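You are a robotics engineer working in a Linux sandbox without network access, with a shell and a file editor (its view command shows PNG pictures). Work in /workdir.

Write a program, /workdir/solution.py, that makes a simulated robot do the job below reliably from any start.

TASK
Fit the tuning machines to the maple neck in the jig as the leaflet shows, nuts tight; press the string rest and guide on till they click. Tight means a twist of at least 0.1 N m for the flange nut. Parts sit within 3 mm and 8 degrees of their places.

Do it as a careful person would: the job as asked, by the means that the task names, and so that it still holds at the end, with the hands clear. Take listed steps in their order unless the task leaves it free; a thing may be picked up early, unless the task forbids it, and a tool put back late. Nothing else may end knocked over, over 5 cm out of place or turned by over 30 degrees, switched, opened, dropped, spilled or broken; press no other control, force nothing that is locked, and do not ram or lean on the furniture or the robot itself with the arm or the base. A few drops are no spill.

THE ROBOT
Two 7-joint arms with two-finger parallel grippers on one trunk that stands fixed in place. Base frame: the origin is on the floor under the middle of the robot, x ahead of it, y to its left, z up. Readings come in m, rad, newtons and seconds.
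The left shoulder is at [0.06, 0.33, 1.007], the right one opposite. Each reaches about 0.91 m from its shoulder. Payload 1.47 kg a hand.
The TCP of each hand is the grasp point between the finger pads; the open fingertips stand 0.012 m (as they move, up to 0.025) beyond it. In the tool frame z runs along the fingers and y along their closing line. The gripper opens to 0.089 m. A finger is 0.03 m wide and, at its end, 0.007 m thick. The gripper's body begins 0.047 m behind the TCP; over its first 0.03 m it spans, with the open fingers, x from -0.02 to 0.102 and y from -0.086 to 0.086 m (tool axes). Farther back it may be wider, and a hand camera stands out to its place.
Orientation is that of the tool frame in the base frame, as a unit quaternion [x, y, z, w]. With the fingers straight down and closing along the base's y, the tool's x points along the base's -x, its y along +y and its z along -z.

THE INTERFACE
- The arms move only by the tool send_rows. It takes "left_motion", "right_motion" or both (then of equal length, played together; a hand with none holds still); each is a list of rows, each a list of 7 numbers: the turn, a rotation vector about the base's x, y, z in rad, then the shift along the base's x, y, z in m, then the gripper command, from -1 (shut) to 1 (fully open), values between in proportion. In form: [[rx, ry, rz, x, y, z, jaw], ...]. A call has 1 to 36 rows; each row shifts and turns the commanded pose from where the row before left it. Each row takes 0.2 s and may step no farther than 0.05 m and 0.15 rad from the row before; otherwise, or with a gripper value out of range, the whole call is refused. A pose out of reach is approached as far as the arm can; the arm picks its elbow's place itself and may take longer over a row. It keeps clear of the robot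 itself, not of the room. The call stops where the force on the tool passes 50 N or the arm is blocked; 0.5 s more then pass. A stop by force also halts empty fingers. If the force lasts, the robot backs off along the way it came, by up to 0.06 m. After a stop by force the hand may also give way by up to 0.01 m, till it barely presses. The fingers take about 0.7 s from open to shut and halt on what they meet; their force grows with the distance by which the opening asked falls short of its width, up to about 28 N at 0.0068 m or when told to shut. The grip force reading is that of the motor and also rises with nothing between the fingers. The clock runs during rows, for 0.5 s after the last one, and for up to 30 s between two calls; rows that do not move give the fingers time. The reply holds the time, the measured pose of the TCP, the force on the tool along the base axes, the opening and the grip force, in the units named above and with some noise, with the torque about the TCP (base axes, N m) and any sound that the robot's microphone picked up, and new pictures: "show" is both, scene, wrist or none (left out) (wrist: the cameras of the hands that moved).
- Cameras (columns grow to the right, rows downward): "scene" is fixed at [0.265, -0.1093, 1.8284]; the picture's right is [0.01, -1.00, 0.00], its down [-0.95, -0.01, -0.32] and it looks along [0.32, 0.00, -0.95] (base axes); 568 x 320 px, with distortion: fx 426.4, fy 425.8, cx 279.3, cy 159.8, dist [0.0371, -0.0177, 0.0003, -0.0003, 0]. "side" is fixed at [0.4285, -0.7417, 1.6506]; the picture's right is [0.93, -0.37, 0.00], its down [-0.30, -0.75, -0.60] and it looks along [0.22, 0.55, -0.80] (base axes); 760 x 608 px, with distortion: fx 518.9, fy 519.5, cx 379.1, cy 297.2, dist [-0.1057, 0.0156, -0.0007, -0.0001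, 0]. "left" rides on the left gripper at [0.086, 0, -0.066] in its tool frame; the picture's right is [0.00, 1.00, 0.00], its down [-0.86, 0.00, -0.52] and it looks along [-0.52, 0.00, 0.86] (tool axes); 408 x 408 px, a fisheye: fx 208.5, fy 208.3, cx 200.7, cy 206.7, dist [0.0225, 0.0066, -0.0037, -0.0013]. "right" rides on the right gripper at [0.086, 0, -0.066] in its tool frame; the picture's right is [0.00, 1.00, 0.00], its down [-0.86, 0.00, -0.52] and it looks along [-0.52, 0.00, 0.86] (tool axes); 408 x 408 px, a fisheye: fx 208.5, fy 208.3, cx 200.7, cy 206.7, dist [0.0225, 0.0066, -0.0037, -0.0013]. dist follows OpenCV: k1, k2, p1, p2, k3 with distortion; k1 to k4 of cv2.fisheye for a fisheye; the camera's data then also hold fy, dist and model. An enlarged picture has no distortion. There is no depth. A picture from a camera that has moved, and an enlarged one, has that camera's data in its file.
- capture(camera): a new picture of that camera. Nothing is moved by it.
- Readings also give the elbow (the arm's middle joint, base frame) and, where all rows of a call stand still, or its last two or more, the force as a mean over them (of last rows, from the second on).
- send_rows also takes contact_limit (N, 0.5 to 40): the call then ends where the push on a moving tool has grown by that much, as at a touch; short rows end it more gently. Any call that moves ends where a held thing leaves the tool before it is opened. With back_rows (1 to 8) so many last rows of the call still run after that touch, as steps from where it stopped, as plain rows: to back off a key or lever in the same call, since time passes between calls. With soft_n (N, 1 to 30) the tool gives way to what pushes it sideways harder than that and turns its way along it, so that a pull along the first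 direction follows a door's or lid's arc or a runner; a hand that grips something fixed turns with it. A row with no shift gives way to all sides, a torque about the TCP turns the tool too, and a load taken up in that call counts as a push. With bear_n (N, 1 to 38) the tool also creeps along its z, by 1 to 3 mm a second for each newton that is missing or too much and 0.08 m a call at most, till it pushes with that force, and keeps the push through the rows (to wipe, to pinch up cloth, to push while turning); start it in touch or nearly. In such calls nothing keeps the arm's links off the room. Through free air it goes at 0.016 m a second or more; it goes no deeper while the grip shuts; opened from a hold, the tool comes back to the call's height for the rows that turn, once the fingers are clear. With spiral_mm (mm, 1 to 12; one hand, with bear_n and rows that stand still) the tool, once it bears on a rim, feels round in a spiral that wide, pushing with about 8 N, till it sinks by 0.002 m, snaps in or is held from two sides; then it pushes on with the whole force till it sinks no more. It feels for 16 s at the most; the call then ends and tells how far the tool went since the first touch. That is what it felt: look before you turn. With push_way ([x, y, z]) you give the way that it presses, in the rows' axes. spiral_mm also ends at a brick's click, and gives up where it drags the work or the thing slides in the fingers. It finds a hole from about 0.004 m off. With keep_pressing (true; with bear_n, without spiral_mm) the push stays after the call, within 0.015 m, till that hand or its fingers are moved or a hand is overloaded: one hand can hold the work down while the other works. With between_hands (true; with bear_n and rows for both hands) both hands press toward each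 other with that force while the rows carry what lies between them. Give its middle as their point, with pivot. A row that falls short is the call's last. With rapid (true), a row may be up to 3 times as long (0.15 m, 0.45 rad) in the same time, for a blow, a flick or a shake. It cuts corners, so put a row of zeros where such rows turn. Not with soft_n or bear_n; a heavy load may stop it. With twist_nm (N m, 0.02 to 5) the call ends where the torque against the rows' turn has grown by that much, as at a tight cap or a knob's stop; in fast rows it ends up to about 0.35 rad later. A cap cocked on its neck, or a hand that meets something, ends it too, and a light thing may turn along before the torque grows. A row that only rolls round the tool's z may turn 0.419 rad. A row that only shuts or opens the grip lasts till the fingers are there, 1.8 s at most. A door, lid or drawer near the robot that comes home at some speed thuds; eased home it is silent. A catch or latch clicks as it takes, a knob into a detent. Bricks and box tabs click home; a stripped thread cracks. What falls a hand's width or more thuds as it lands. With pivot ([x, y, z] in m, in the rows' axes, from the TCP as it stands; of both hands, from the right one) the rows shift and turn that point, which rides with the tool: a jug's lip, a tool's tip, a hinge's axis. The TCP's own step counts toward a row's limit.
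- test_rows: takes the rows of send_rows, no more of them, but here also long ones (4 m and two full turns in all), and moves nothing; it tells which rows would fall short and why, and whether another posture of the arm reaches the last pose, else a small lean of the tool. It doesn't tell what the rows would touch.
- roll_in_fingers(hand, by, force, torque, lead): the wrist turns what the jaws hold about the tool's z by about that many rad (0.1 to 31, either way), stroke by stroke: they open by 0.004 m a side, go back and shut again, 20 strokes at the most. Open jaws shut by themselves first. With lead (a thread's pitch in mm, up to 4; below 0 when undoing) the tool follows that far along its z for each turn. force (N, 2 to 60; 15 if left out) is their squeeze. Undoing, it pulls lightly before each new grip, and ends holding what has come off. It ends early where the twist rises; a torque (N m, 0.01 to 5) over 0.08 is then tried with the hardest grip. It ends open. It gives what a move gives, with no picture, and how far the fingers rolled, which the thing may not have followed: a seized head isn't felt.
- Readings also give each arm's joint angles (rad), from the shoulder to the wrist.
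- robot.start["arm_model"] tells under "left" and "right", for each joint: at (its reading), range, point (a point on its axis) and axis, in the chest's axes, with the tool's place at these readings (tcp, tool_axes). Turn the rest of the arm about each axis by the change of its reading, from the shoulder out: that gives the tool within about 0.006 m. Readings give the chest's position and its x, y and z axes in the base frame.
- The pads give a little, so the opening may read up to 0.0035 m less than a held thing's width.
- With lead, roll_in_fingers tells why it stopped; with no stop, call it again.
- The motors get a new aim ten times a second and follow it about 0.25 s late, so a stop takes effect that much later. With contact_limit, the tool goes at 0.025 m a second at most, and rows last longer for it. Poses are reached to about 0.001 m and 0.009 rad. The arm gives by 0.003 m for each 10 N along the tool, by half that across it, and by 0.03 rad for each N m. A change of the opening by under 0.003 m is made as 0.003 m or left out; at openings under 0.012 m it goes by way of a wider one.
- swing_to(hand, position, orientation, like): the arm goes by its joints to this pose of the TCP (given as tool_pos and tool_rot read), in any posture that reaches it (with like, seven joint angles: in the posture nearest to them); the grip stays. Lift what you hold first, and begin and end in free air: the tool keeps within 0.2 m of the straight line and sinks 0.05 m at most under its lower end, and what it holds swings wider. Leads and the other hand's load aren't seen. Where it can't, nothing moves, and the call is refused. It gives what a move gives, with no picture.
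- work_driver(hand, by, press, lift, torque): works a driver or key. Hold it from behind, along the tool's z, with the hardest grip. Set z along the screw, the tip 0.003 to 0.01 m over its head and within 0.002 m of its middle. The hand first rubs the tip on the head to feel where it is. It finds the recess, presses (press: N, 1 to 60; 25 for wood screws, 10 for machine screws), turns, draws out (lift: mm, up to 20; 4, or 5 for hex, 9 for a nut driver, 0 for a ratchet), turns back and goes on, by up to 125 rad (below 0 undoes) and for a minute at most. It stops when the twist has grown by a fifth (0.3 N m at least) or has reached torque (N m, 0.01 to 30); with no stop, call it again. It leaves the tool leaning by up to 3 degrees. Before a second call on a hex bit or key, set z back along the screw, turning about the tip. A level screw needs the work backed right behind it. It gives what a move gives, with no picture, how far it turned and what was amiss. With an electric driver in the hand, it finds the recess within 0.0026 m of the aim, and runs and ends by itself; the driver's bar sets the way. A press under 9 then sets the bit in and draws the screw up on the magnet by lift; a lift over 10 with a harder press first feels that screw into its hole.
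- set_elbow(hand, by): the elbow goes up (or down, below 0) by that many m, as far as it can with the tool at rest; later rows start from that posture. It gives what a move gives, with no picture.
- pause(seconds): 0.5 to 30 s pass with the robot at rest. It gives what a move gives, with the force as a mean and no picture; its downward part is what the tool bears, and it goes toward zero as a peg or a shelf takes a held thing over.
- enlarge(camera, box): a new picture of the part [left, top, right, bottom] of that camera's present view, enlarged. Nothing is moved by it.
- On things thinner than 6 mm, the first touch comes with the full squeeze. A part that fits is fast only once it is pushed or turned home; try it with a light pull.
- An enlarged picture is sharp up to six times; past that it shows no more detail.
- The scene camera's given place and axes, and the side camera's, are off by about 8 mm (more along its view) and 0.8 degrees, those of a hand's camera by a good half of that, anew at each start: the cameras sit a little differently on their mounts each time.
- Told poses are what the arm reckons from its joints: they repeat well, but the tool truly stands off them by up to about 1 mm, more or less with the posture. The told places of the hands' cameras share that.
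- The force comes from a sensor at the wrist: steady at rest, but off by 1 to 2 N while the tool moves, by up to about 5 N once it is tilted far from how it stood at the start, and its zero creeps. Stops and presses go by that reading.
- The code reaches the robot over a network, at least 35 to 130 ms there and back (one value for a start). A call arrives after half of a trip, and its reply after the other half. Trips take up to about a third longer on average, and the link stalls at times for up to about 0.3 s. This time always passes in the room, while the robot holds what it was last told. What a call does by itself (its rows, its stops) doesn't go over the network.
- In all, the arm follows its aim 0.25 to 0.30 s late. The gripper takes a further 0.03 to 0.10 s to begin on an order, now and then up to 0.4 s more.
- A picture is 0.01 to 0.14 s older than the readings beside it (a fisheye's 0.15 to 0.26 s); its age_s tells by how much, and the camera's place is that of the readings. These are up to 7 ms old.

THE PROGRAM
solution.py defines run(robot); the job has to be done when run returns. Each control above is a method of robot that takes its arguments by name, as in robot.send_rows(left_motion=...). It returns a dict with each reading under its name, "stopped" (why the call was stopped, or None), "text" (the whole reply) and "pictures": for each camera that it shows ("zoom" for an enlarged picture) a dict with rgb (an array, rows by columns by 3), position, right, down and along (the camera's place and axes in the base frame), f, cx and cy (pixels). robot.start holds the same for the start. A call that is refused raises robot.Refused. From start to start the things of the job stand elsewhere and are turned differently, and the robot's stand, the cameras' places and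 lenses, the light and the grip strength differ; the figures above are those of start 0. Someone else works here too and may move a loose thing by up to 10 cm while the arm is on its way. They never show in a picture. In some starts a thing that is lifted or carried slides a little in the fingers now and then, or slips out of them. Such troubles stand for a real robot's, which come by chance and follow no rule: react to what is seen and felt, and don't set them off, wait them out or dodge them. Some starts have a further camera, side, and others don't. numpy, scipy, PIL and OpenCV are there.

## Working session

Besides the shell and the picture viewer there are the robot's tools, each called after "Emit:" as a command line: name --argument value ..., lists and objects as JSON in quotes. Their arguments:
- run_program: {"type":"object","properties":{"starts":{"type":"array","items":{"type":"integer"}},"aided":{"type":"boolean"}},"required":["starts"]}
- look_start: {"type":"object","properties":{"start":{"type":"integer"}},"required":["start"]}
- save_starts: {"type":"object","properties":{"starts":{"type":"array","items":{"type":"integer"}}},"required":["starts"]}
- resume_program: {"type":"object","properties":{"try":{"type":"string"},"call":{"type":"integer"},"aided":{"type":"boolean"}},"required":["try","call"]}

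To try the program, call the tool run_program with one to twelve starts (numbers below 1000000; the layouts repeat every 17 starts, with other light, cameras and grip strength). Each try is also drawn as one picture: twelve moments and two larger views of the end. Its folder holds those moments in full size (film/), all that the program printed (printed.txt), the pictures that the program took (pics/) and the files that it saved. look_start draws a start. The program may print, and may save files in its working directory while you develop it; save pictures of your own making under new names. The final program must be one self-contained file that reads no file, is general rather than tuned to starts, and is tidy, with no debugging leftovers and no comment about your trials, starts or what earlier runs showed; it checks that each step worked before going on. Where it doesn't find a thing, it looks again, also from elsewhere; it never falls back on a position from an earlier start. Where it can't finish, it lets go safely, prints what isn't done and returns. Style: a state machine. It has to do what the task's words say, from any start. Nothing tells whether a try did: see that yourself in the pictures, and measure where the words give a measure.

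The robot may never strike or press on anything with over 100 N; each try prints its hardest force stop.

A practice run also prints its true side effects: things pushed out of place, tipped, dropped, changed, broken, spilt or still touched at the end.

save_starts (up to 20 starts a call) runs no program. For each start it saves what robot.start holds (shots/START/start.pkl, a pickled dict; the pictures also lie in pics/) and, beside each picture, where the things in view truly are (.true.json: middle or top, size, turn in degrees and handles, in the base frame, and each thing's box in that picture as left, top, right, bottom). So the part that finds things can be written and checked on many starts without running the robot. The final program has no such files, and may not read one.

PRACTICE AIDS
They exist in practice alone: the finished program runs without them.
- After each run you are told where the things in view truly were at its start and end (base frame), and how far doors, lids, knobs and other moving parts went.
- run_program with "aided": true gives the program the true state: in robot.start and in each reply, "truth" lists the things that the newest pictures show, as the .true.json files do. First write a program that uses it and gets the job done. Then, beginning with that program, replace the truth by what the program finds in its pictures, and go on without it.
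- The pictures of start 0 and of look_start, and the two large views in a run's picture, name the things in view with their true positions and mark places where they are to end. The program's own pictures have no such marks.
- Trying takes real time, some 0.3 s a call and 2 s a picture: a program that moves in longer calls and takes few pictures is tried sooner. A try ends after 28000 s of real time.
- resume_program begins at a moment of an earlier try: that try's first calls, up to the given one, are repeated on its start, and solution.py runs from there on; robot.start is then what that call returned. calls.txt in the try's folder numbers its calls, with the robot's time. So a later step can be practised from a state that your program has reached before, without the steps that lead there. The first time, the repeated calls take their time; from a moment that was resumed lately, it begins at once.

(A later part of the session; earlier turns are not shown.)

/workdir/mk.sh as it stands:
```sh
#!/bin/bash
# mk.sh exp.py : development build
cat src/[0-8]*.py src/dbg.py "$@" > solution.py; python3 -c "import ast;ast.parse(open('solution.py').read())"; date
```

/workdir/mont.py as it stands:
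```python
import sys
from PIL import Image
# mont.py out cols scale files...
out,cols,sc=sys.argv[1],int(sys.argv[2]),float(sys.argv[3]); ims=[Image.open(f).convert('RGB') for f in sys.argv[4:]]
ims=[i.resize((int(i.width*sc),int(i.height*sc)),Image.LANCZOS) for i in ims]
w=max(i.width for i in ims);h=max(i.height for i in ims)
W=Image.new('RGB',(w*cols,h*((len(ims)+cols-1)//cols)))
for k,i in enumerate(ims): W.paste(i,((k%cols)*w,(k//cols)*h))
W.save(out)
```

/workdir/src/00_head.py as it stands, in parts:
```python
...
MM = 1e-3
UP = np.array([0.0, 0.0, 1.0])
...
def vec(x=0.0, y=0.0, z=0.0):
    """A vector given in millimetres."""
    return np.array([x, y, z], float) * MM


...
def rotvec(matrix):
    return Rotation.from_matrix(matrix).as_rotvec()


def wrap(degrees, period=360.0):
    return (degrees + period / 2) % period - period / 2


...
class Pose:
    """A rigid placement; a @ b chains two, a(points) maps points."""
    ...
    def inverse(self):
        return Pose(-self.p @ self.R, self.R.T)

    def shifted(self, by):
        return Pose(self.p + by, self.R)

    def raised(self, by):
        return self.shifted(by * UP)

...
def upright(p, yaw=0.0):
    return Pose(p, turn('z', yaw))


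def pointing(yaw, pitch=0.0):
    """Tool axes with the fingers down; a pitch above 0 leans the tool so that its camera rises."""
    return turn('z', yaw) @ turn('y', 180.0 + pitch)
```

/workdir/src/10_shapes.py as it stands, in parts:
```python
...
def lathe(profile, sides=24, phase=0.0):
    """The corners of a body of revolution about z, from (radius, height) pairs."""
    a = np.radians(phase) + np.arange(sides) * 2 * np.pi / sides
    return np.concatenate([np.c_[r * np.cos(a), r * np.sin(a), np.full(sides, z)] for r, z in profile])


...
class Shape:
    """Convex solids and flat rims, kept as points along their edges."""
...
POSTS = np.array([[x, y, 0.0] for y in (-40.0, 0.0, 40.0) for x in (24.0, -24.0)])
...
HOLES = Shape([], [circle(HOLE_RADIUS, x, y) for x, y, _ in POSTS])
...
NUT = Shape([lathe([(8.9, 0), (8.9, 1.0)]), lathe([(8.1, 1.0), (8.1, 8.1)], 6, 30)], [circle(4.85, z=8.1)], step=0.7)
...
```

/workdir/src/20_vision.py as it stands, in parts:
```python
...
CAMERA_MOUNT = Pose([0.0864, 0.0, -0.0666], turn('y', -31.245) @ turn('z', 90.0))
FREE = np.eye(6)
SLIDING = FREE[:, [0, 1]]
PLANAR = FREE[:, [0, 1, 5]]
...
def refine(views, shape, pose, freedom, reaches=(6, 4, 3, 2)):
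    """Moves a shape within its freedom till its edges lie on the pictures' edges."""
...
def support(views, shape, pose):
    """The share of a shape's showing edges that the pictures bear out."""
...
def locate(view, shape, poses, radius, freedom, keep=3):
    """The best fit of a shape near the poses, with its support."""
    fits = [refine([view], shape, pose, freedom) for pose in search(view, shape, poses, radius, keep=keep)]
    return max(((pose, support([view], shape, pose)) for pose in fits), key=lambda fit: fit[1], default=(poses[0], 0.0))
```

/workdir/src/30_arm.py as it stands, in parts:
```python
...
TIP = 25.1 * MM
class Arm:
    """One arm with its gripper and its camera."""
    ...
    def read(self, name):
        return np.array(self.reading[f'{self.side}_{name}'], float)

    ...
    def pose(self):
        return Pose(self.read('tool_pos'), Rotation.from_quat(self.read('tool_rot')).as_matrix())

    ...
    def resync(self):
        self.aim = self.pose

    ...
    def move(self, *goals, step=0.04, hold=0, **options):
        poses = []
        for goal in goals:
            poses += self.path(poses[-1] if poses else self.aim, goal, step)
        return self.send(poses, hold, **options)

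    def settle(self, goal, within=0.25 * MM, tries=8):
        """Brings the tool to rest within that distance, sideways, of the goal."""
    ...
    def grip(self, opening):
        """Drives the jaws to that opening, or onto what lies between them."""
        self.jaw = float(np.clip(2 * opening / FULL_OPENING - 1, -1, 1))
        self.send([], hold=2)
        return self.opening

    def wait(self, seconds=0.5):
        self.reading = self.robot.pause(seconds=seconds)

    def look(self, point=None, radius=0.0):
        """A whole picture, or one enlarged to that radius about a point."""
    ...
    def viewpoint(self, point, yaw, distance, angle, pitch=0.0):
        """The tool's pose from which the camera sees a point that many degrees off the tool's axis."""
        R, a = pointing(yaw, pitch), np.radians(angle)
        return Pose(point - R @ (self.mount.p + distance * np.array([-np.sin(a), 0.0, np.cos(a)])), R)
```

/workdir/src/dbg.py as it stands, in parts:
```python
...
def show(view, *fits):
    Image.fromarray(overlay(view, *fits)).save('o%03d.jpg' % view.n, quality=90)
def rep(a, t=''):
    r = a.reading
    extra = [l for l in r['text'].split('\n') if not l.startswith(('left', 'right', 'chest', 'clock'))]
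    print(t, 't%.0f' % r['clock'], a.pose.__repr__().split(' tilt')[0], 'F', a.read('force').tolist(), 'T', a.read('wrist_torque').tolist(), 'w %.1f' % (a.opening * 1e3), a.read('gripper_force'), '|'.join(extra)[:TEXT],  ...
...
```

```bash
cd /workdir && cat >> src/dbg.py <<'EOF'
def resumed(robot):
    if 'arm_model' not in robot.start:
        s = dict(robot.pause(seconds=0.5))
        s['pictures'] = {k: robot.capture(camera=k)['pictures'][k] for k in ('left', 'right')}
        s['arm_model'] = {'left': {'point': [[0.06, 0.33, 0]]}, 'right': {'point': [[0.06, -0.33, 0]]}}
        robot.start = s
    for n in ('left', 'right'):
        pass
EOF
cat > c5.py <<'EOF'
def setup5(robot):
    resumed(robot)
    L,R=Arm(robot,'left'),Arm(robot,'right')
    L.mount=CAMERA_MOUNT@Pose(vec(-1.4934,0.7015,-3.4863),Rotation.from_rotvec(np.radians([-0.1257,0.2441,0.3645])).as_matrix())
    L.mount=L.mount.shifted(vec(z=1.4))
    R.mount=CAMERA_MOUNT@Pose(vec(-6.71,-0.89,3.91),Rotation.from_rotvec(np.array([-1.64,-3.11,-1.80])*1e-3).as_matrix())
    return L,R,upright(vec(569.1,8.9,774.0),-0.2)
EOF
cat > e8.py <<'EOF'
def run(robot):
    global TEXT
    TEXT=200
    print(list(robot.start))
    L,R,jig=setup5(robot)
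    neck=upright(vec(437.05,9.9,785.0),-0.15)
    L.move(L.viewpoint(jig(vec(0,0,60)),-90,0.17,5),hold=1)
    hold=Pose(vec(0,-240,-9+23.2),pointing(-90))
    R.grip(0.068)
    R.move((neck@hold).raised(0.06),neck@hold,hold=3); rep(R,'at')
    R.grip(0); rep(R,'grip'); R.wait(1); rep(R,'w')
    R.move(R.aim.raised(0.012),step=0.006,hold=4); rep(R,'up'); print(R.reading['text'])
    R.move(R.aim.raised(0.05),step=0.012,hold=4); rep(R,'up')
    v=R.look()
    goal=Pose(jig(vec(0,0,11+62)),jig.R)
    R.move(goal@hold,step=0.02,hold=5); rep(R,'over')
    v=R.look()
    L.wait(1)
    v=L.look(goal.p,0.075)
    p,s=locate(v,HOLES,[goal.raised(z*MM) for z in (-8,-4,0,4)],8*MM,FREE); show(v,(HOLES,p)); print(jig.inverse()@p,s,rotvec(p.R)*57.3)
    robot.capture(camera='scene')
EOF
./mk.sh c5.py e8.py; tail -3 runs/013_start5/calls.txt
```

```text
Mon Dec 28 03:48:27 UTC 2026
83 175.0 s send_rows
84 177.1 s send_rows
85 177.2 s enlarge
```

Emit:
resume_program --try "013_start5" --call 84

```text
start 5: the program crashed; ended at 177 s after 0 calls; force stops 0; side effects: none; picture: runs/014_start5/film.png
truly, at the start (base frame, m): tuning machine middle [0.602, 0.326, 0.781], turned -84.0 degrees; tuning machine middle [0.605, 0.273, 0.781], turned 175.0 degrees; tuning machine middle [0.602, 0.19, 0.781], turned -87.0 degrees; tuning machine middle [0.532, 0.304, 0.781], turned -94.0 degrees; tuning machine middle [0.528, 0.235, 0.781], turned 35.0 degrees; tuning machine middle [0.513, 0.142, 0.781], turned 45.0 degrees; maple neck middle [0.437, -0.223, 0.784], turned -90.0 degrees; flange nut middle [0.463, 0.34, 0.763], turned -90.0 degrees; flange nut middle [0.463, 0.294, 0.763], turned -73.0 degrees; flange nut middle [0.468, 0.215, 0.763],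 turned -177.0 degrees; flange nut middle [0.417, 0.32, 0.763], turned -39.0 degrees; flange nut middle [0.417, 0.274, 0.763], turned -22.0 degrees; flange nut middle [0.417, 0.228, 0.763], turned -5.0 degrees; bone string rest middle [0.396, 0.128, 0.762], turned -174.0 degrees; string guide middle [0.437, 0.182, 0.765], turned -90.0 degrees; neck kit board middle [0.515, -0.09, 0.76], turned -90.0 degrees
truly, at the end (base frame, m): tuning machine middle [0.609, -0.031, 0.796], turned -90.0 degrees; tuning machine middle [0.531, -0.03, 0.796], turned 90.0 degrees; tuning machine middle [0.609, 0.01, 0.796], turned -90.0 degrees; tuning machine middle [0.531, 0.01, 0.796], turned 90.0 degrees; tuning machine middle [0.608, 0.05, 0.796], turned -90.0 degrees; tuning machine middle [0.53, 0.049, 0.796], turned 90.0 degrees; maple neck middle [0.437, -0.223, 0.784], turned -90.0 degrees; flange nut middle [0.463, 0.34, 0.763], turned -90.0 degrees; flange nut middle [0.463, 0.294, 0.763], turned -73.0 degrees; flange nut middle [0.468, 0.215, 0.763], turned -177.0 degrees; flange nut middle [0.417, 0.32, 0.763], turned -39.0 degrees; flange nut middle [0.417, 0.274, 0.763], turned -22.0 degrees; flange nut middle [0.417, 0.228, 0.763], turned -5.0 degrees; bone string rest middle [0.396, 0.128, 0.762], turned -174.0 degrees; string guide middle [0.437, 0.182, 0.765], turned -90.0 degrees; neck kit board middle [0.515, -0.09, 0.76], turned -90.0 degrees
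['stopped', 'text', 'clock', 'left_tool_pos', 'left_tool_rot', 'left_force', 'left_mean force', 'left_wrist_torque', 'left_width', 'left_gripper_force', 'left_joint angles', 'left_elbow', 'right_tool_pos', 'right_tool_rot', 'right_force', 'right_mean force', 'right_wrist_torque', 'right_width', 'right_gripper_force', 'right_joint angles', 'right_elbow', "left joints allow a turn about the tool's z of", 'chest position', 'chest axes', 'pictures', 'arm_model']
Traceback (most recent call last):
  File "solution.py", line 510, in run
    L,R,jig=setup5(robot)
            ~~~~~~^^^^^^^
  File "solution.py", line 501, in setup5
    L,R=Arm(robot,'left'),Arm(robot,'right')
        ~~~^^^^^^^^^^^^^^
  File "solution.py", line 356, in __init__
    self.lens = Lens(robot.start['pictures'][side])
                     ~~~~~~~~~~~~~~~~~~~~~~~^^^^^^
KeyError: 'left'
```

```bash
cd /workdir && python3 - <<'EOF'
s=open('src/dbg.py').read()
s=s[:s.index('def resumed')]+'''def resumed(robot):
    if 'left' not in robot.start['pictures'] or 'right' not in robot.start['pictures']:
        robot.start['pictures'] = {k: robot.capture(camera=k)['pictures'][k] for k in ('left', 'right')}
'''
open('src/dbg.py','w').write(s)
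EOF
sed -i '/print(list(robot.start))/d' e8.py; ./mk.sh c5.py e8.py
```

```text
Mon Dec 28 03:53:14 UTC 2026
```

Emit:
resume_program --try "013_start5" --call 84

```text
start 5: the program ran to its end; ended at 200 s after 15 calls; force stops 0; side effects: neck blank is still touched; picture: runs/015_start5/film.png
truly, at the start (base frame, m): tuning machine middle [0.602, 0.326, 0.781], turned -84.0 degrees; tuning machine middle [0.605, 0.273, 0.781], turned 175.0 degrees; tuning machine middle [0.602, 0.19, 0.781], turned -87.0 degrees; tuning machine middle [0.532, 0.304, 0.781], turned -94.0 degrees; tuning machine middle [0.528, 0.235, 0.781], turned 35.0 degrees; tuning machine middle [0.513, 0.142, 0.781], turned 45.0 degrees; maple neck middle [0.437, -0.223, 0.784], turned -90.0 degrees; flange nut middle [0.463, 0.34, 0.763], turned -90.0 degrees; flange nut middle [0.463, 0.294, 0.763], turned -73.0 degrees; flange nut middle [0.468, 0.215, 0.763], turned -177.0 degrees; flange nut middle [0.417, 0.32, 0.763], turned -39.0 degrees; flange nut middle [0.417, 0.274, 0.763], turned -22.0 degrees; flange nut middle [0.417, 0.228, 0.763], turned -5.0 degrees; bone string rest middle [0.396, 0.128, 0.762], turned -174.0 degrees; string guide middle [0.437, 0.182, 0.765], turned -90.0 degrees; neck kit board middle [0.515, -0.09, 0.76], turned -90.0 degrees
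truly, at the end (base frame, m): tuning machine middle [0.609, -0.031, 0.796], turned -90.0 degrees; tuning machine middle [0.531, -0.03, 0.796], turned 90.0 degrees; tuning machine middle [0.609, 0.01, 0.796], turned -90.0 degrees; tuning machine middle [0.531, 0.01, 0.796], turned 90.0 degrees; tuning machine middle [0.608, 0.05, 0.796], turned -90.0 degrees; tuning machine middle [0.53, 0.049, 0.796], turned 90.0 degrees; maple neck middle [0.568, -0.224, 0.845], turned -90.0 degrees; flange nut middle [0.463, 0.34, 0.763], turned -90.0 degrees; flange nut middle [0.463, 0.294, 0.763], turned -73.0 degrees; flange nut middle [0.468, 0.215, 0.763], turned -177.0 degrees; flange nut middle [0.417, 0.32, 0.763], turned -39.0 degrees; flange nut middle [0.417, 0.274, 0.763], turned -22.0 degrees; flange nut middle [0.417, 0.228, 0.763], turned -5.0 degrees; bone string rest middle [0.396, 0.128, 0.762], turned -174.0 degrees; string guide middle [0.437, 0.182, 0.765], turned -90.0 degrees; neck jig middle [0.57, -0.22, 0.776], turned -90.0 degrees
at t187 <[436.4, -229.8, 799.4] yaw -90.2 F [0.3, -0.2, 0.1] T [0.03, 0.05, 0.0] w 67.9 0.2 
grip t188 <[436.6, -229.8, 799.5] yaw -90.2 F [-0.2, -0.1, 0.7] T [-0.09, 0.0, -0.04] w 47.6 22.7 
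w t190 <[436.6, -229.8, 799.5] yaw -90.2 F [-0.1, 0.2, 0.4] T [0.04, -0.01, 0.07] w 47.6 23.3 
up t192 <[436.5, -229.4, 811.3] yaw -90.2 F [-0.1, 0.0, -5.0] T [0.07, 0.0, 0.01] w 47.6 23.0 
clock: 191.8
left_tool_pos: [0.5703, -0.0649, 0.9358]
left_tool_rot: [0.709, 0.705, 0.002, -0.001]
left_force: [0.0, 0.0, -0.3]
left_mean force: [-0.08, -0.02, -0.3]
left_wrist_torque: [0.0, 0.0, 0.0]
left_width: 0.018
left_gripper_force: 0.0
left_joint angles: [1.117, 0.775, -0.754, 1.197, 0.508, 1.354, 1.97]
left_elbow: [0.1941, 0.1369, 1.19]
right_tool_pos: [0.4365, -0.2294, 0.8113]
right_tool_rot: [0.708, 0.706, 0.001, -0.001]
right_force: [-0.1, 0.0, -5.0]
right_mean force: [-0.05, 0.01, -5.01]
right_wrist_torque: [0.07, 0.0, 0.01]
right_width: 0.0476
right_gripper_force: 23.0
right_joint angles: [-0.002, 0.019, 0.262, 2.531, -0.003, 0.59, -1.307]
right_elbow: [0.1158, -0.3169, 1.2991]
right joints allow a turn about the tool's z of: [4.363, -1.745]
chest position: [-0.0, -0.0002, 1.0071]
chest axes: [[1.0, 0.0, -0.0001], [0.0, 1.0, 0.0], [0.0001, 0.0, 1.0]]
up t194 <[436.3, -229.7, 861.0] yaw -90.2 F [0.0, -0.1, -5.1] T [0.08, 0.01, 0.0] w 47.6 23.2 
over t198 <[567.7, -230.5, 861.1] yaw -90.2 F [-0.1, -0.2, -5.1] T [0.1, 0.0, 0.0] w 47.6 23.1 
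<[-2.3, -0.6, 72.6] yaw -0.0 tilt 0.2> 0.8104409395864692 [ 0.1556  0.1859 -0.2045]
```

```bash
cd /workdir && python3 mont.py pics/m.png 2 1.4 runs/015_start5/v001.jpg runs/015_start5/v002.jpg runs/015_start5/o003.jpg runs/015_start5/film/11*.png; cat runs/015_start5/calls.txt | tail -5
```

```text
95 197.5 s send_rows
96 197.6 s capture
97 199.2 s pause
98 199.3 s enlarge
99 199.6 s capture
```

View /workdir/pics/m.png

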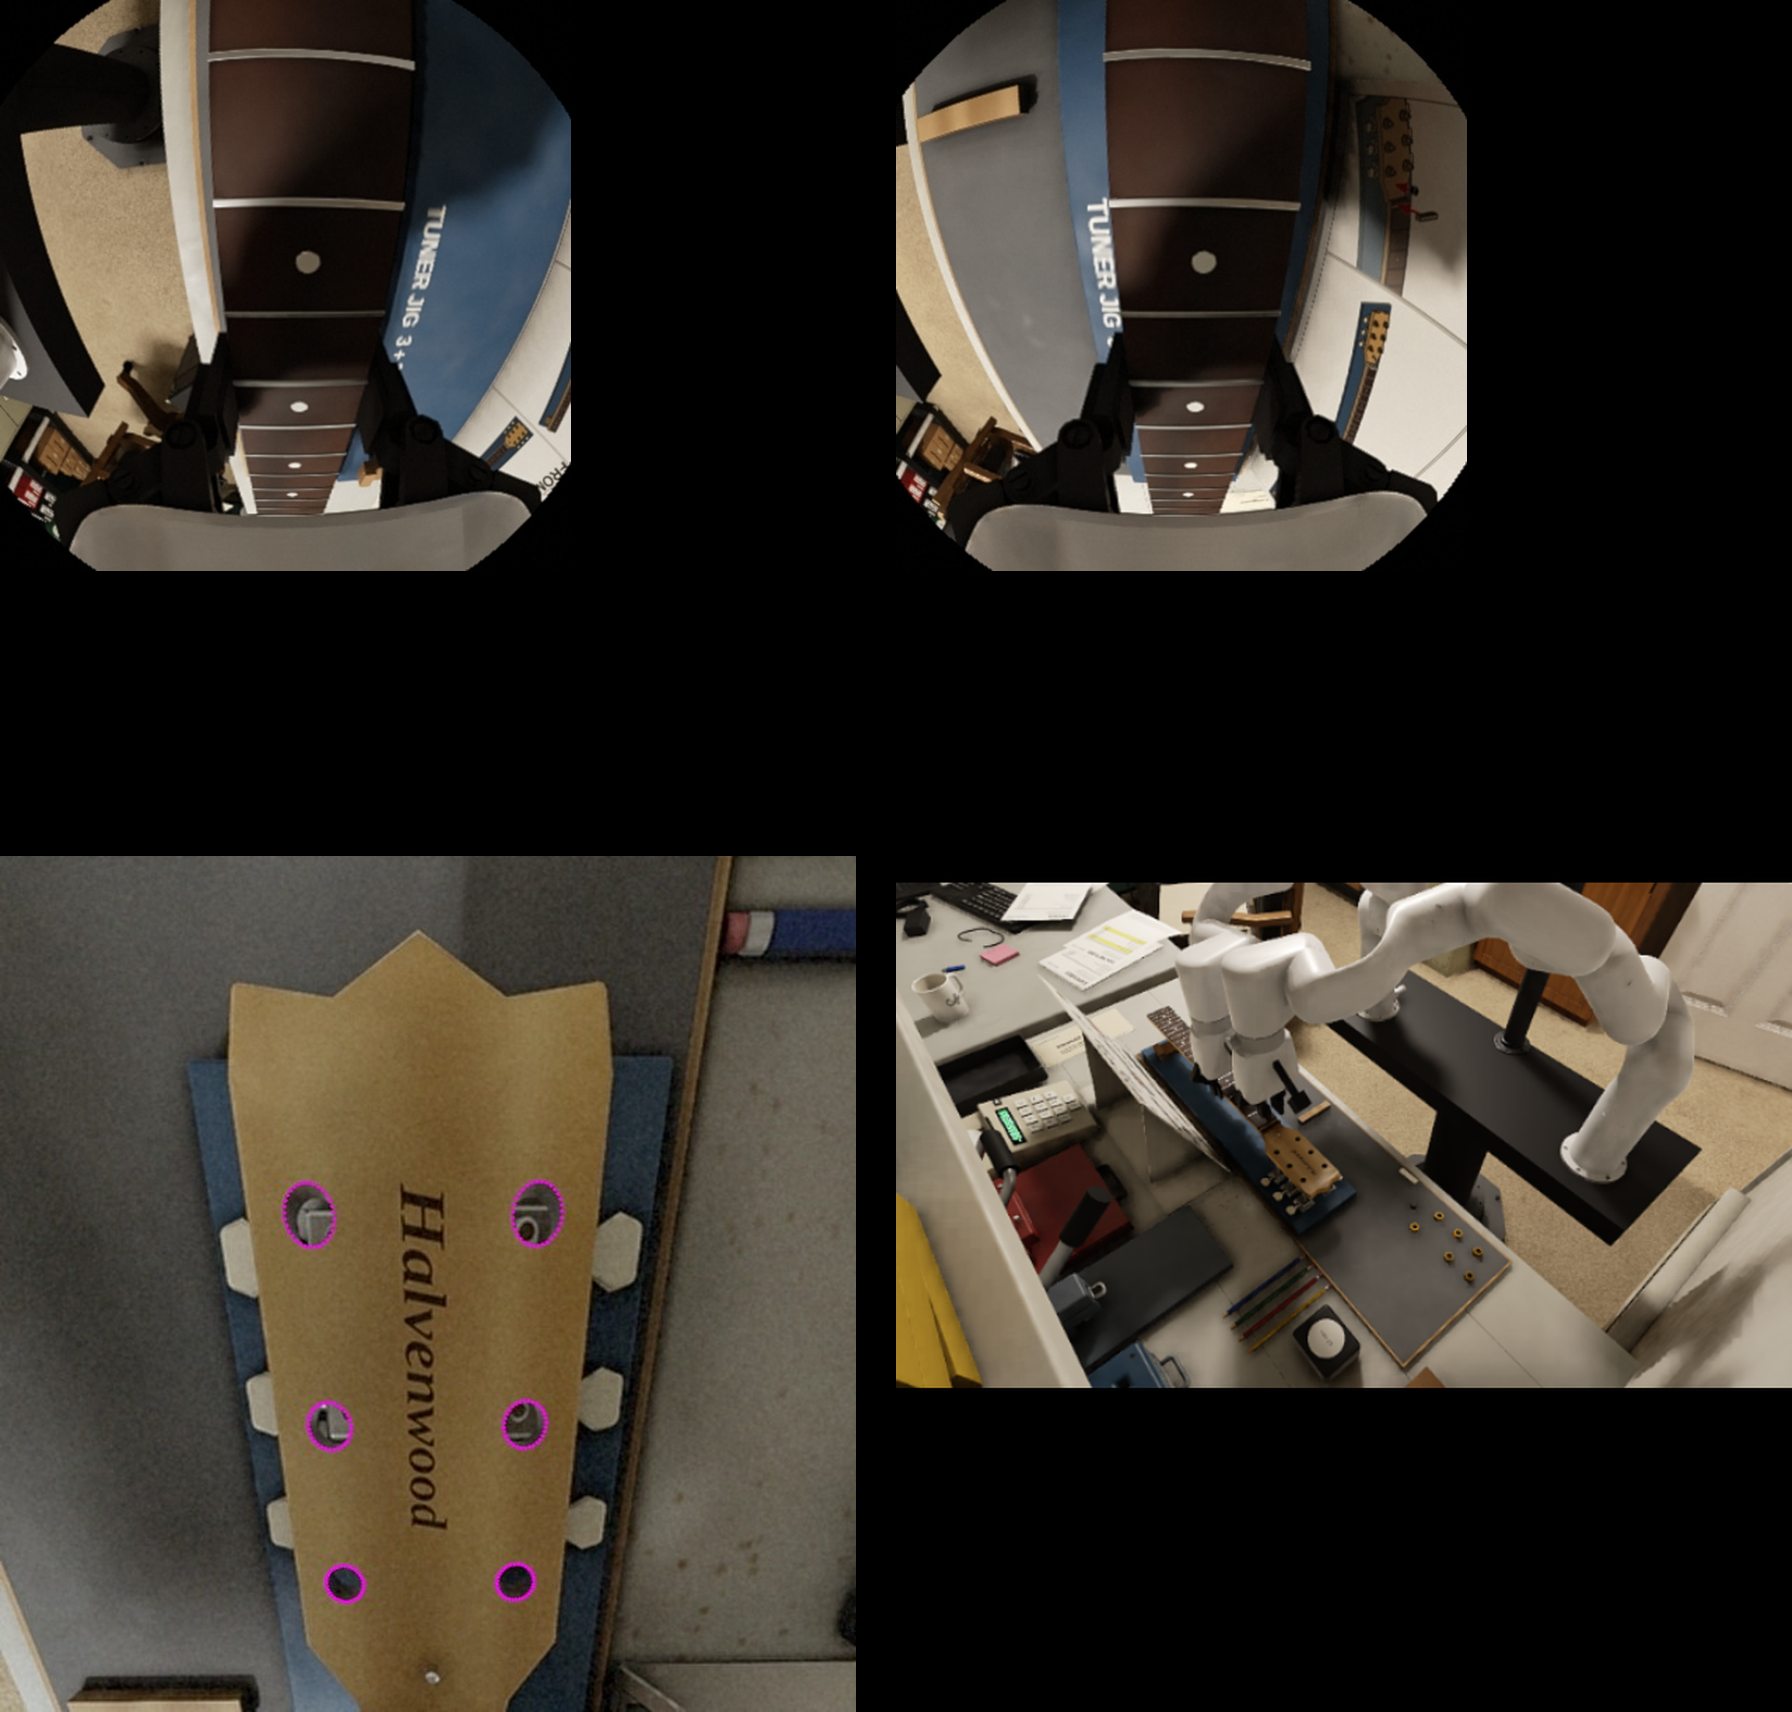

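```bash
cd /workdir && cat > e9.py <<'EOF'
def run(robot):
    global TEXT
    TEXT=100
    L,R,jig=setup5(robot)
    R.jaw=-1
    p=Pose(jig(vec(-2.3,-0.6,72.6)),jig.R)
    def see(p):
        v=L.look(p.p,0.06)
        p,s=locate(v,HOLES,[p],4*MM,FREE); show(v,(HOLES,p)); print(jig.inverse()@p,round(s,2),(rotvec(p.R)*57.3).round(2)); return p
    for h in (62,62,56,48,40,32,26,24):
        miss=jig(vec(0,0,h))-p.p
        goal=R.pose.shifted(miss); goal.R=R.aim.R
        before=R.pose.p
        if h>=62: R.settle(goal,0.4*MM,3)
        else: R.move(goal,step=0.003,hold=4)
        rep(R,h)
        p=see(p.shifted(R.pose.p-before))
    R.grip(0.066); rep(R,'open'); p=see(p)
    R.move(R.aim.raised(0.08),hold=3); p=see(p)
    R.move(R.viewpoint(jig(vec(0,-500,20)),90,0.16,10),hold=4); R.look(jig(vec(0,-500,20)),0.07)
    R.move(Pose([0.42,-0.35,1.02],pointing(-90)),hold=2)
EOF
./mk.sh c5.py e9.py
```

```text
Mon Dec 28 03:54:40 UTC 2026
```

Emit:
resume_program --try "015_start5" --call 97

```text
start 5: the program ran to its end; ended at 236 s after 28 calls; force stops 0; side effects: none; picture: runs/016_start5/film.png
truly, at the start (base frame, m): tuning machine middle [0.602, 0.326, 0.781], turned -84.0 degrees; tuning machine middle [0.605, 0.273, 0.781], turned 175.0 degrees; tuning machine middle [0.602, 0.19, 0.781], turned -87.0 degrees; tuning machine middle [0.532, 0.304, 0.781], turned -94.0 degrees; tuning machine middle [0.528, 0.235, 0.781], turned 35.0 degrees; tuning machine middle [0.513, 0.142, 0.781], turned 45.0 degrees; maple neck middle [0.437, -0.223, 0.784], turned -90.0 degrees; flange nut middle [0.463, 0.34, 0.763], turned -90.0 degrees; flange nut middle [0.463, 0.294, 0.763], turned -73.0 degrees; flange nut middle [0.468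, 0.215, 0.763], turned -177.0 degrees; flange nut middle [0.417, 0.32, 0.763], turned -39.0 degrees; flange nut middle [0.417, 0.274, 0.763], turned -22.0 degrees; flange nut middle [0.417, 0.228, 0.763], turned -5.0 degrees; bone string rest middle [0.396, 0.128, 0.762], turned -174.0 degrees; string guide middle [0.437, 0.182, 0.765], turned -90.0 degrees; neck kit board middle [0.515, -0.09, 0.76], turned -90.0 degrees
truly, at the end (base frame, m): tuning machine middle [0.609, -0.031, 0.796], turned -90.0 degrees; tuning machine middle [0.531, -0.03, 0.796], turned 90.0 degrees; tuning machine middle [0.609, 0.01, 0.796], turned -90.0 degrees; tuning machine middle [0.531, 0.01, 0.796], turned 90.0 degrees; tuning machine middle [0.609, 0.05, 0.796], turned -90.0 degrees; tuning machine middle [0.531, 0.049, 0.796], turned 90.0 degrees; maple neck middle [0.57, -0.223, 0.799], turned -90.0 degrees; flange nut middle [0.463, 0.34, 0.763], turned -90.0 degrees; flange nut middle [0.463, 0.294, 0.763], turned -73.0 degrees; flange nut middle [0.468, 0.215, 0.763], turned -177.0 degrees; flange nut middle [0.417, 0.32, 0.763], turned -39.0 degrees; flange nut middle [0.417, 0.274, 0.763], turned -22.0 degrees; flange nut middle [0.417, 0.228, 0.763], turned -5.0 degrees; bone string rest middle [0.396, 0.128, 0.762], turned -173.0 degrees; string guide middle [0.437, 0.182, 0.765], turned -90.0 degrees; neck kit board middle [0.515, -0.09, 0.76], turned -90.0 degrees
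62 t205 <[570.3, -230.0, 850.8] yaw -90.2 F [-0.1, -0.2, -5.1] T [0.1, 0.0, 0.01] w 47.6 23.4 
<[0.1, -0.1, 62.5] yaw 0.0 tilt 0.4> 0.87 [ 0.27  0.35 -0.16]
62 t207 <[570.4, -230.0, 850.9] yaw -90.2 F [-0.1, -0.1, -5.1] T [0.09, -0.01, 0.0] w 47.6 22.7 
<[0.2, -0.1, 62.6] yaw 0.0 tilt 0.5> 0.86 [ 0.3   0.34 -0.17]
56 t209 <[570.2, -229.8, 845.1] yaw -90.2 F [-0.5, -0.3, -5.2] T [0.12, -0.06, 0.01] w 47.6 23.3 
<[0.0, -0.1, 56.7] yaw 0.0 tilt 0.4> 0.88 [ 0.39  0.04 -0.19]
48 t211 <[570.7, -229.6, 836.5] yaw -90.2 F [0.2, -0.2, -5.2] T [0.11, 0.04, 0.01] w 47.6 22.9 
<[0.5, 0.0, 48.4] yaw 0.0 tilt 0.4> 0.89 [ 0.37  0.09 -0.18]
40 t213 <[569.9, -229.6, 828.4] yaw -90.2 F [0.1, -0.3, -5.4] T [0.1, 0.02, 0.01] w 47.6 22.9 
<[-0.3, 0.5, 40.8] yaw 0.0 tilt 0.4> 0.91 [ 0.38  0.02 -0.19]
32 t216 <[570.4, -230.0, 820.2] yaw -90.2 F [-0.2, 0.1, -5.0] T [0.04, -0.02, 0.02] w 47.6 23.2 
<[-0.1, 0.1, 32.8] yaw 0.1 tilt 0.4> 0.69 [ 0.34 -0.22 -0.12]
26 t218 <[570.5, -229.6, 814.6] yaw -90.2 F [-0.5, -0.4, -2.5] T [-0.01, -0.05, 0.02] w 47.6 23.3 
<[0.3, 0.2, 27.3] yaw 0.2 tilt 2.2> 0.47 [-0.52  2.17  0.01]
24 t220 <[570.5, -229.6, 814.6] yaw -90.2 F [-0.3, -0.2, 1.5] T [-0.06, 0.0, -0.01] w 47.6 22.7 
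<[0.4, 0.2, 29.8] yaw 0.2 tilt 4.3> 0.48 [-4.3   0.04 -0.04]
open t222 <[570.4, -229.6, 814.6] yaw -90.0 F [-0.2, 0.0, 0.0] T [0.0, -0.02, 0.01] w 66.1 0.0 
<[0.2, 0.1, 29.8] yaw 0.1 tilt 3.5> 0.47 [-3.46 -0.11 -0.12]
<[-0.5, 0.2, 30.2] yaw -0.7 tilt 6.9> 0.5 [-3.93 -5.64 -0.67]
```

```bash
cd /workdir && python3 mont.py pics/m.png 2 1.0 runs/016_start5/o006.jpg runs/016_start5/o010.jpg runs/016_start5/v011.jpg runs/016_start5/v009.jpg; cat runs/016_start5/calls.txt | tail -3
```

```text
123 230.1 s send_rows
124 230.2 s enlarge
125 235.7 s send_rows
```

View /workdir/pics/m.png

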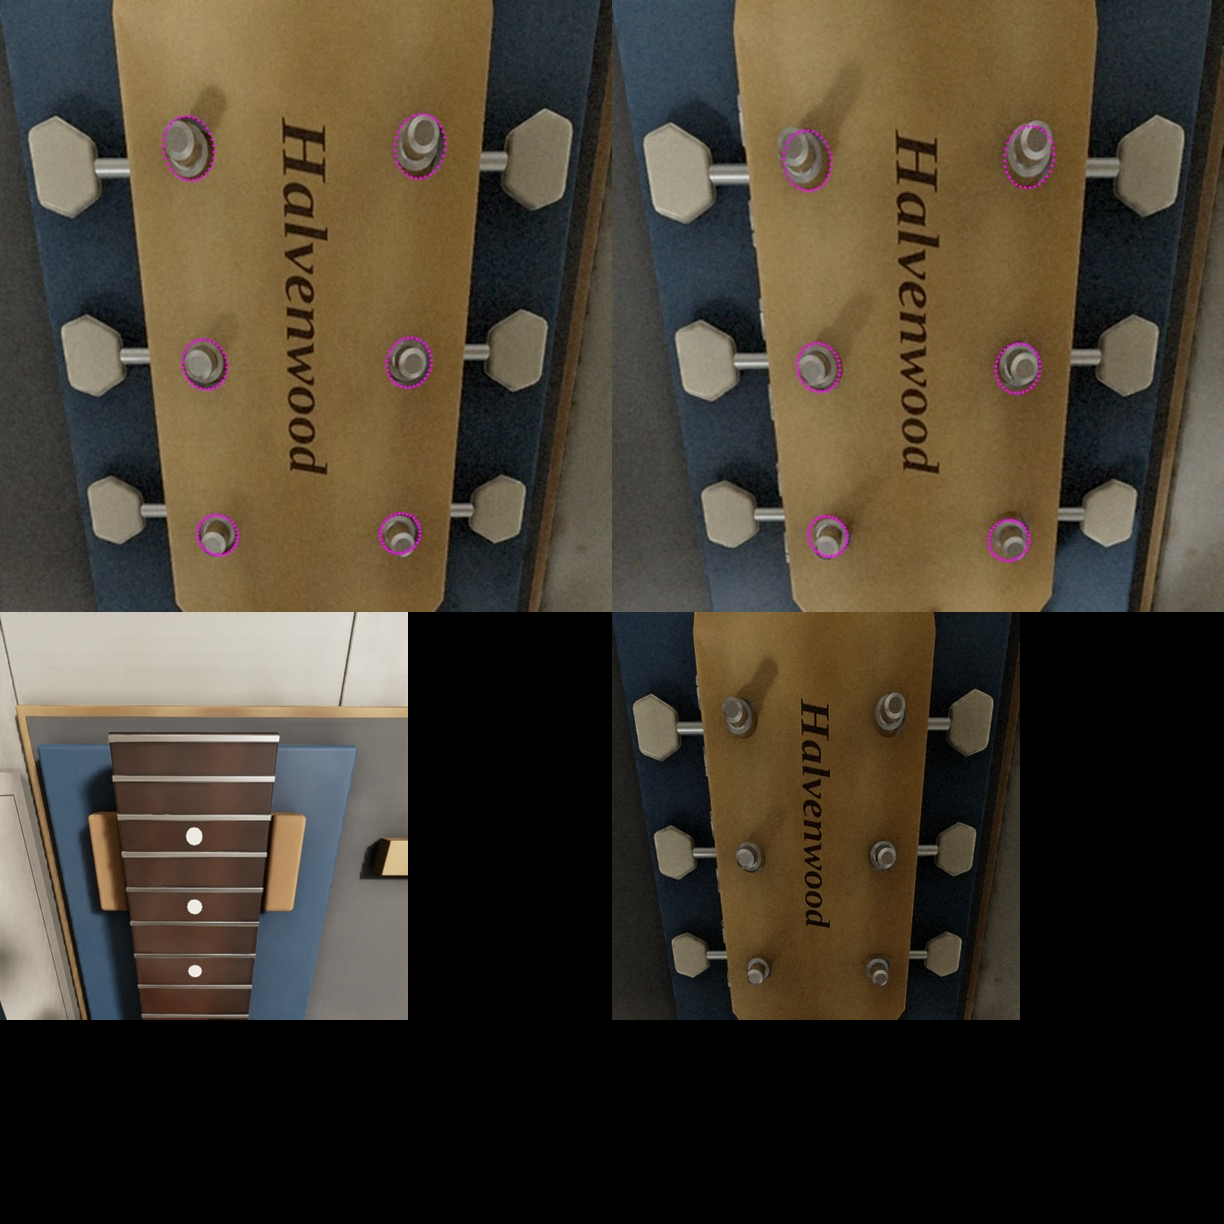

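```bash
cd /workdir && cat >> c5.py <<'EOF'
POST=Shape([lathe([(4.35, 0), (4.35, 6.4), (3.3, 7.5)]),lathe([(3.1, 7.5), (3.1, 17.6), (2.05, 18.7)])],step=0.5)
NUTS5=[(463,340),(463,294),(468,215),(417,320),(417,274),(417,228)]
def full(a): print('   ',' | '.join(l for l in a.reading['text'].split('\n') if not l.startswith(('left_','right_','chest','clock','left joints','right joints'))))
EOF
cat > e10.py <<'EOF'
def run(robot):
    global TEXT
    TEXT=0
    L,R,jig=setup5(robot)
    head=jig.raised(26*MM)
    L.grip(0.024)
    x,y=NUTS5[2]
    g=upright(vec(x-0.8,y-1,759))
    L.move(Pose([*L.aim.p[:2],0.9],L.aim.R),Pose(g.p+vec(z=55),pointing(180)),hold=5)
    v=L.look(g.p,0.02)
    g,s=locate(v,NUT,[upright(g.p,a) for a in range(0,60,10)],4*MM,PLANAR); print('nut',g,s); show(v,(NUT,g))
    g=upright(g.p,wrap(g.yaw,60))
    hold=Pose(vec(z=2)+TIP*UP,pointing(210))
    L.move((g@hold).raised(0.012)); L.settle(g@hold,0.5*MM); rep(L,'at')
    L.grip(0); rep(L,'grip')
    inhand=L.pose.inverse()@g
    post=head@Pose(POSTS[3]*MM)
    L.move(L.aim.raised(0.1),Pose(post.p+vec(z=70),pointing(180)),Pose(post.p+vec(z=27+22),pointing(180)),hold=5)
    v=L.look(post(vec(z=15)),0.025)
    p1=refine([v],NUT,v.tool@inhand,PLANAR); post=refine([v],POST,post,SLIDING); show(v,(NUT,p1),(POST,post)); print(v.tool@inhand,p1,post,support([v],NUT,p1),support([v],POST,post))
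    inhand=v.tool.inverse()@p1
    goal=Pose(post.p-pointing(180)@inhand.p,pointing(180))
    L.settle(goal.raised(20*MM),0.3*MM); rep(L,'above')
    L.move(goal,step=0.002,contact_limit=3); rep(L,'down'); print((L.pose.p-goal.p)*1e3); full(L)
    v=L.look(post(vec(z=8)),0.02)
    for i in range(3):
        L.reading=robot.roll_in_fingers(hand='left',by=6.28,force=15,torque=0.15,lead=1.0); L.resync(); L.jaw=2*L.opening/0.089-1
        rep(L,'roll'); full(L); print((L.pose.p-goal.p)*1e3)
        L.wait(0.7)
        v=L.look(post(vec(z=8)),0.02)
EOF
./mk.sh c5.py e10.py
```

```text
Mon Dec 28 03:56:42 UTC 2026
```

Emit:
resume_program --try "016_start5" --call 125

```text
start 5: the program ran to its end; ended at 343 s after 31 calls; force stops 0; side effects: none; picture: runs/017_start5/film.png
truly, at the start (base frame, m): tuning machine middle [0.602, 0.326, 0.781], turned -84.0 degrees; tuning machine middle [0.605, 0.273, 0.781], turned 175.0 degrees; tuning machine middle [0.602, 0.19, 0.781], turned -87.0 degrees; tuning machine middle [0.532, 0.304, 0.781], turned -94.0 degrees; tuning machine middle [0.528, 0.235, 0.781], turned 35.0 degrees; tuning machine middle [0.513, 0.142, 0.781], turned 45.0 degrees; maple neck middle [0.437, -0.223, 0.784], turned -90.0 degrees; flange nut middle [0.463, 0.34, 0.763], turned -90.0 degrees; flange nut middle [0.463, 0.294, 0.763], turned -73.0 degrees; flange nut middle [0.468, 0.215, 0.763], turned -177.0 degrees; flange nut middle [0.417, 0.32, 0.763], turned -39.0 degrees; flange nut middle [0.417, 0.274, 0.763], turned -22.0 degrees; flange nut middle [0.417, 0.228, 0.763], turned -5.0 degrees; bone string rest middle [0.396, 0.128, 0.762], turned -174.0 degrees; string guide middle [0.437, 0.182, 0.765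], turned -90.0 degrees; neck kit board middle [0.515, -0.09, 0.76], turned -90.0 degrees
truly, at the end (base frame, m): tuning machine middle [0.609, -0.03, 0.796], turned -90.0 degrees; tuning machine middle [0.531, -0.03, 0.796], turned 90.0 degrees; tuning machine middle [0.609, 0.01, 0.796], turned -90.0 degrees; tuning machine middle [0.531, 0.01, 0.796], turned 88.0 degrees; tuning machine middle [0.609, 0.05, 0.796], turned -90.0 degrees; tuning machine middle [0.531, 0.05, 0.796], turned 90.0 degrees; maple neck middle [0.57, -0.223, 0.799], turned -90.0 degrees; flange nut middle [0.463, 0.34, 0.763], turned -90.0 degrees; flange nut middle [0.463, 0.294, 0.763], turned -73.0 degrees; flange nut middle [0.546, 0.01, 0.807], turned 151.0 degrees; flange nut middle [0.417, 0.32, 0.763], turned -39.0 degrees; flange nut middle [0.417, 0.274, 0.763], turned -22.0 degrees; flange nut middle [0.417, 0.228, 0.763], turned -5.0 degrees; bone string rest middle [0.396, 0.128, 0.762], turned -173.0 degrees; string guide middle [0.437, 0.182, 0.765], turned -90.0 degrees; neck kit board middle [0.515, -0.09, 0.76], turned -90.0 degrees
nut <[467.6, 214.0, 759.0] yaw 2.6 tilt 0.0> 0.8300165357864694
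at t246 <[467.9, 214.4, 785.9] yaw -147.4 F [-0.2, 0.0, -0.2] T [0.0, -0.04, 0.0] w 24.1 0.1 
grip t247 <[467.9, 214.4, 786.0] yaw -147.4 F [-0.2, -0.1, -0.2] T [0.02, -0.05, 0.0] w 13.9 22.8 
<[545.1, 9.1, 821.8] yaw -29.7 tilt 0.2> <[545.3, 9.2, 821.8] yaw -30.3 tilt 0.2> <[545.5, 9.4, 800.0] yaw -0.2 tilt 0.0> 0.7967785289495014 0.48371167329489595
above t264 <[546.0, 9.7, 847.1] yaw -179.7 F [-0.4, 0.1, -0.4] T [-0.02, -0.05, 0.0] w 13.9 23.2 
down t267 <[545.6, 9.2, 832.8] yaw -179.7 F [-0.4, -0.3, 0.2] T [0.01, -0.06, 0.0] w 13.9 23.5 
[-0.0966 -0.443   5.8002]
    stopped in row 10 (left hand): the force on the tool changed by as much as was asked; the commanded pose now lies on the row's line, as far along as the tool got
roll t286 <[544.8, 9.2, 832.0] yaw 0.1 F [-0.3, -0.1, -0.1] T [0.01, -0.05, 0.0] w 22.3 0.0 
    fingers rolled: 6.283 | strokes: 3
[-0.8966 -0.443   5.0002]
roll t314 <[544.7, 9.5, 830.9] yaw 0.2 F [-0.1, 0.2, -0.1] T [-0.02, -0.02, 0.0] w 22.3 0.0 
    fingers rolled: 6.283 | strokes: 3
[-0.9966 -0.143   3.9002]
roll t342 <[544.8, 9.8, 830.3] yaw 0.5 F [-0.1, 0.1, -0.4] T [-0.02, -0.02, 0.0] w 22.3 0.1 
    fingers rolled: 6.283 | strokes: 3
[-0.8966  0.157   3.3002]
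```

```bash
cd /workdir && python3 mont.py pics/m.png 3 1.0 runs/017_start5/o001.jpg runs/017_start5/o002.jpg runs/017_start5/v00[3-6].jpg; cat runs/017_start5/calls.txt | tail -13
```

```text
144 262.7 s send_rows
145 264.1 s send_rows
146 266.7 s send_rows
147 266.8 s enlarge
148 286.1 s roll_in_fingers
149 287.4 s pause
150 287.5 s enlarge
151 313.9 s roll_in_fingers
152 315.2 s pause
153 315.3 s enlarge
154 341.6 s roll_in_fingers
155 343.0 s pause
156 343.1 s enlarge
```

View /workdir/pics/m.png

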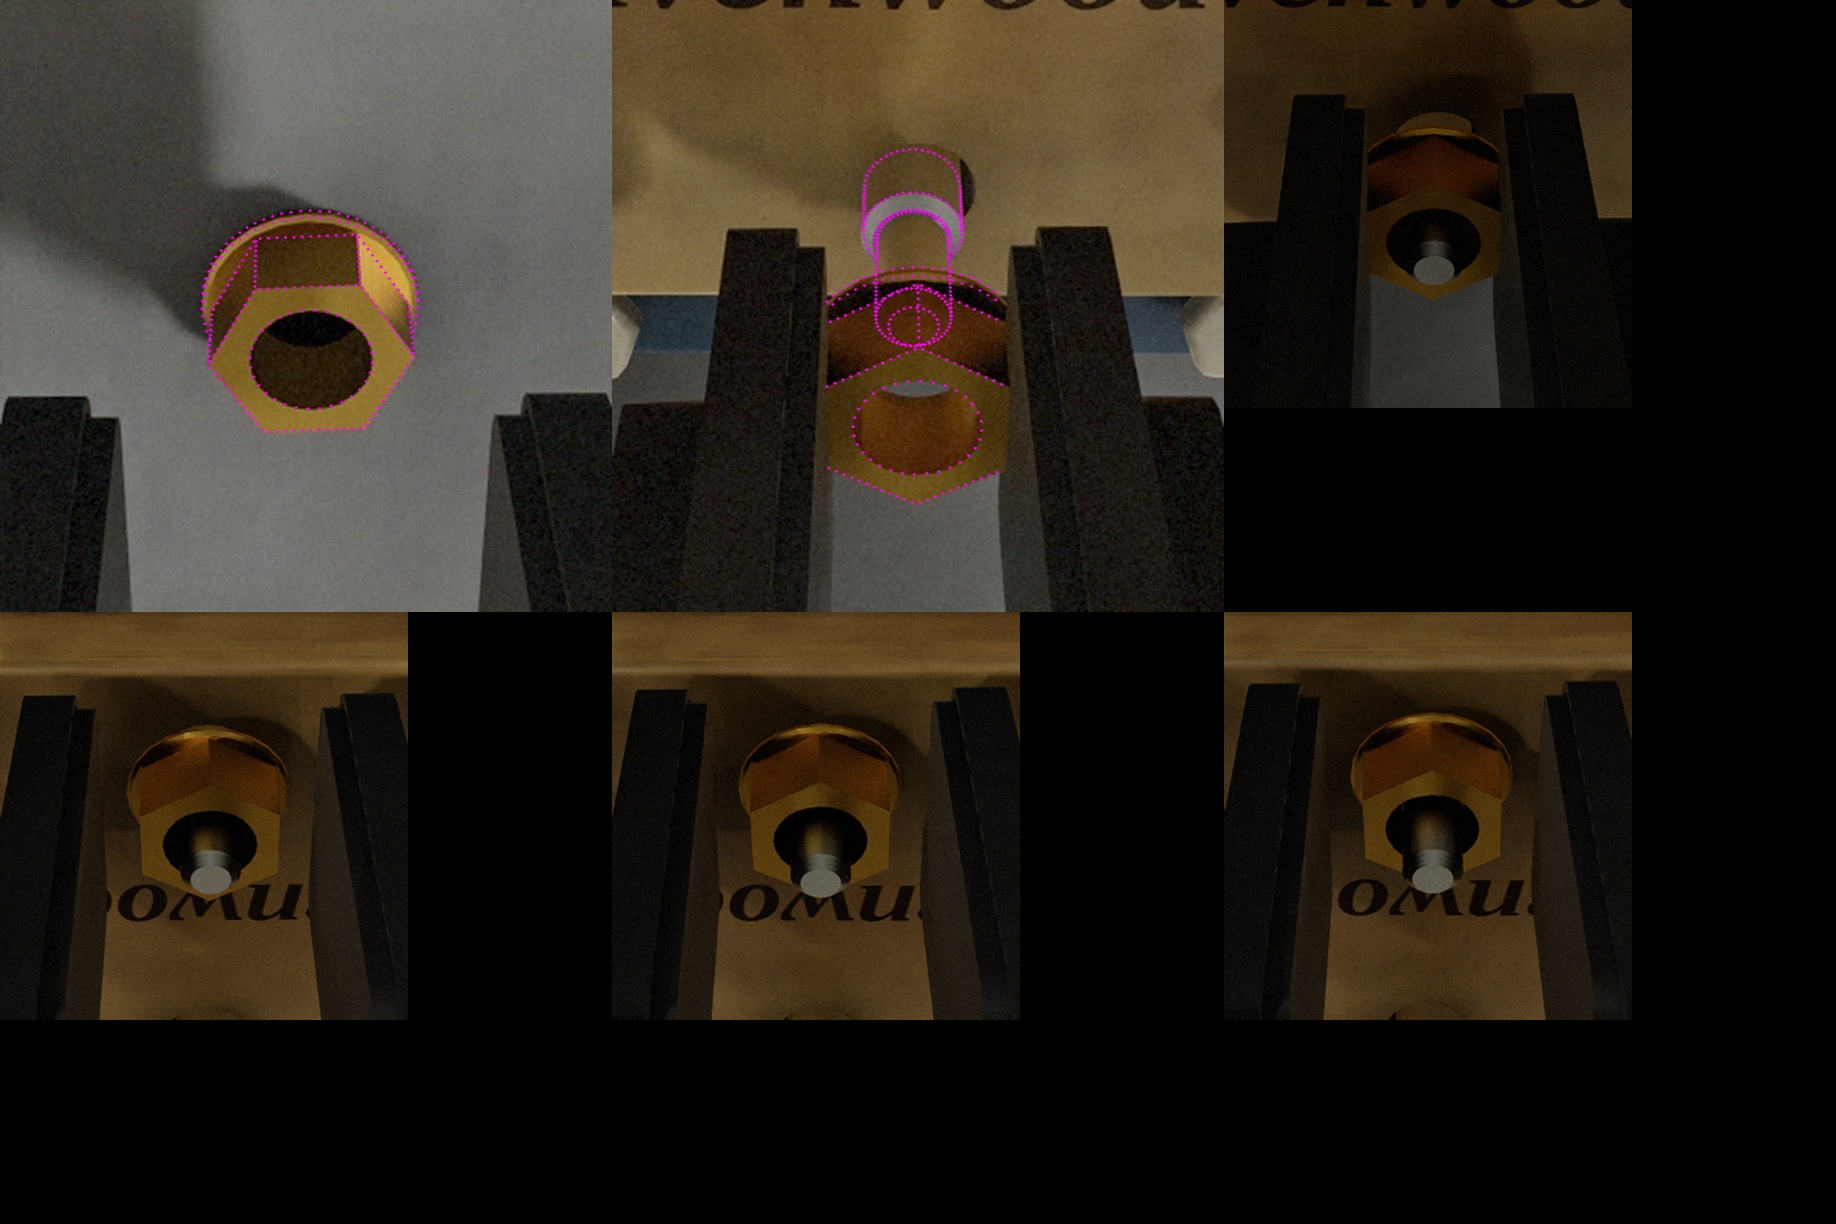

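```bash
cd /workdir && cat > e11.py <<'EOF'
def run(robot):
    global TEXT
    TEXT=0
    L,R,jig=setup5(robot)
    head=jig.raised(26*MM)
    post=upright(vec(545.5,9.4,800))
    g=post.raised(3*MM)
    for i in range(3):
        L.reading=robot.roll_in_fingers(hand='left',by=25,force=15,torque=0.2,lead=1.0); L.resync(); L.jaw=2*L.opening/0.089-1
        rep(L,'roll'); full(L); print(L.reading['text'] if i==0 else '', {k:v for k,v in L.reading.items() if not k.startswith(('left_','right_','chest','text'))})
        L.wait(0.7)
        v=L.look(post(vec(z=8)),0.02)
        g,s=max([(p,support([v],NUT,p)) for p in [refine([v],NUT,upright(post.p+z*MM*UP,a),FREE[:,[2,5]]) for a in range(0,60,15) for z in (0,2)]],key=lambda f:f[1]); print(g,s); show(v,(NUT,g))
EOF
./mk.sh c5.py e11.py
```

```text
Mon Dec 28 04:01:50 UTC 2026
```

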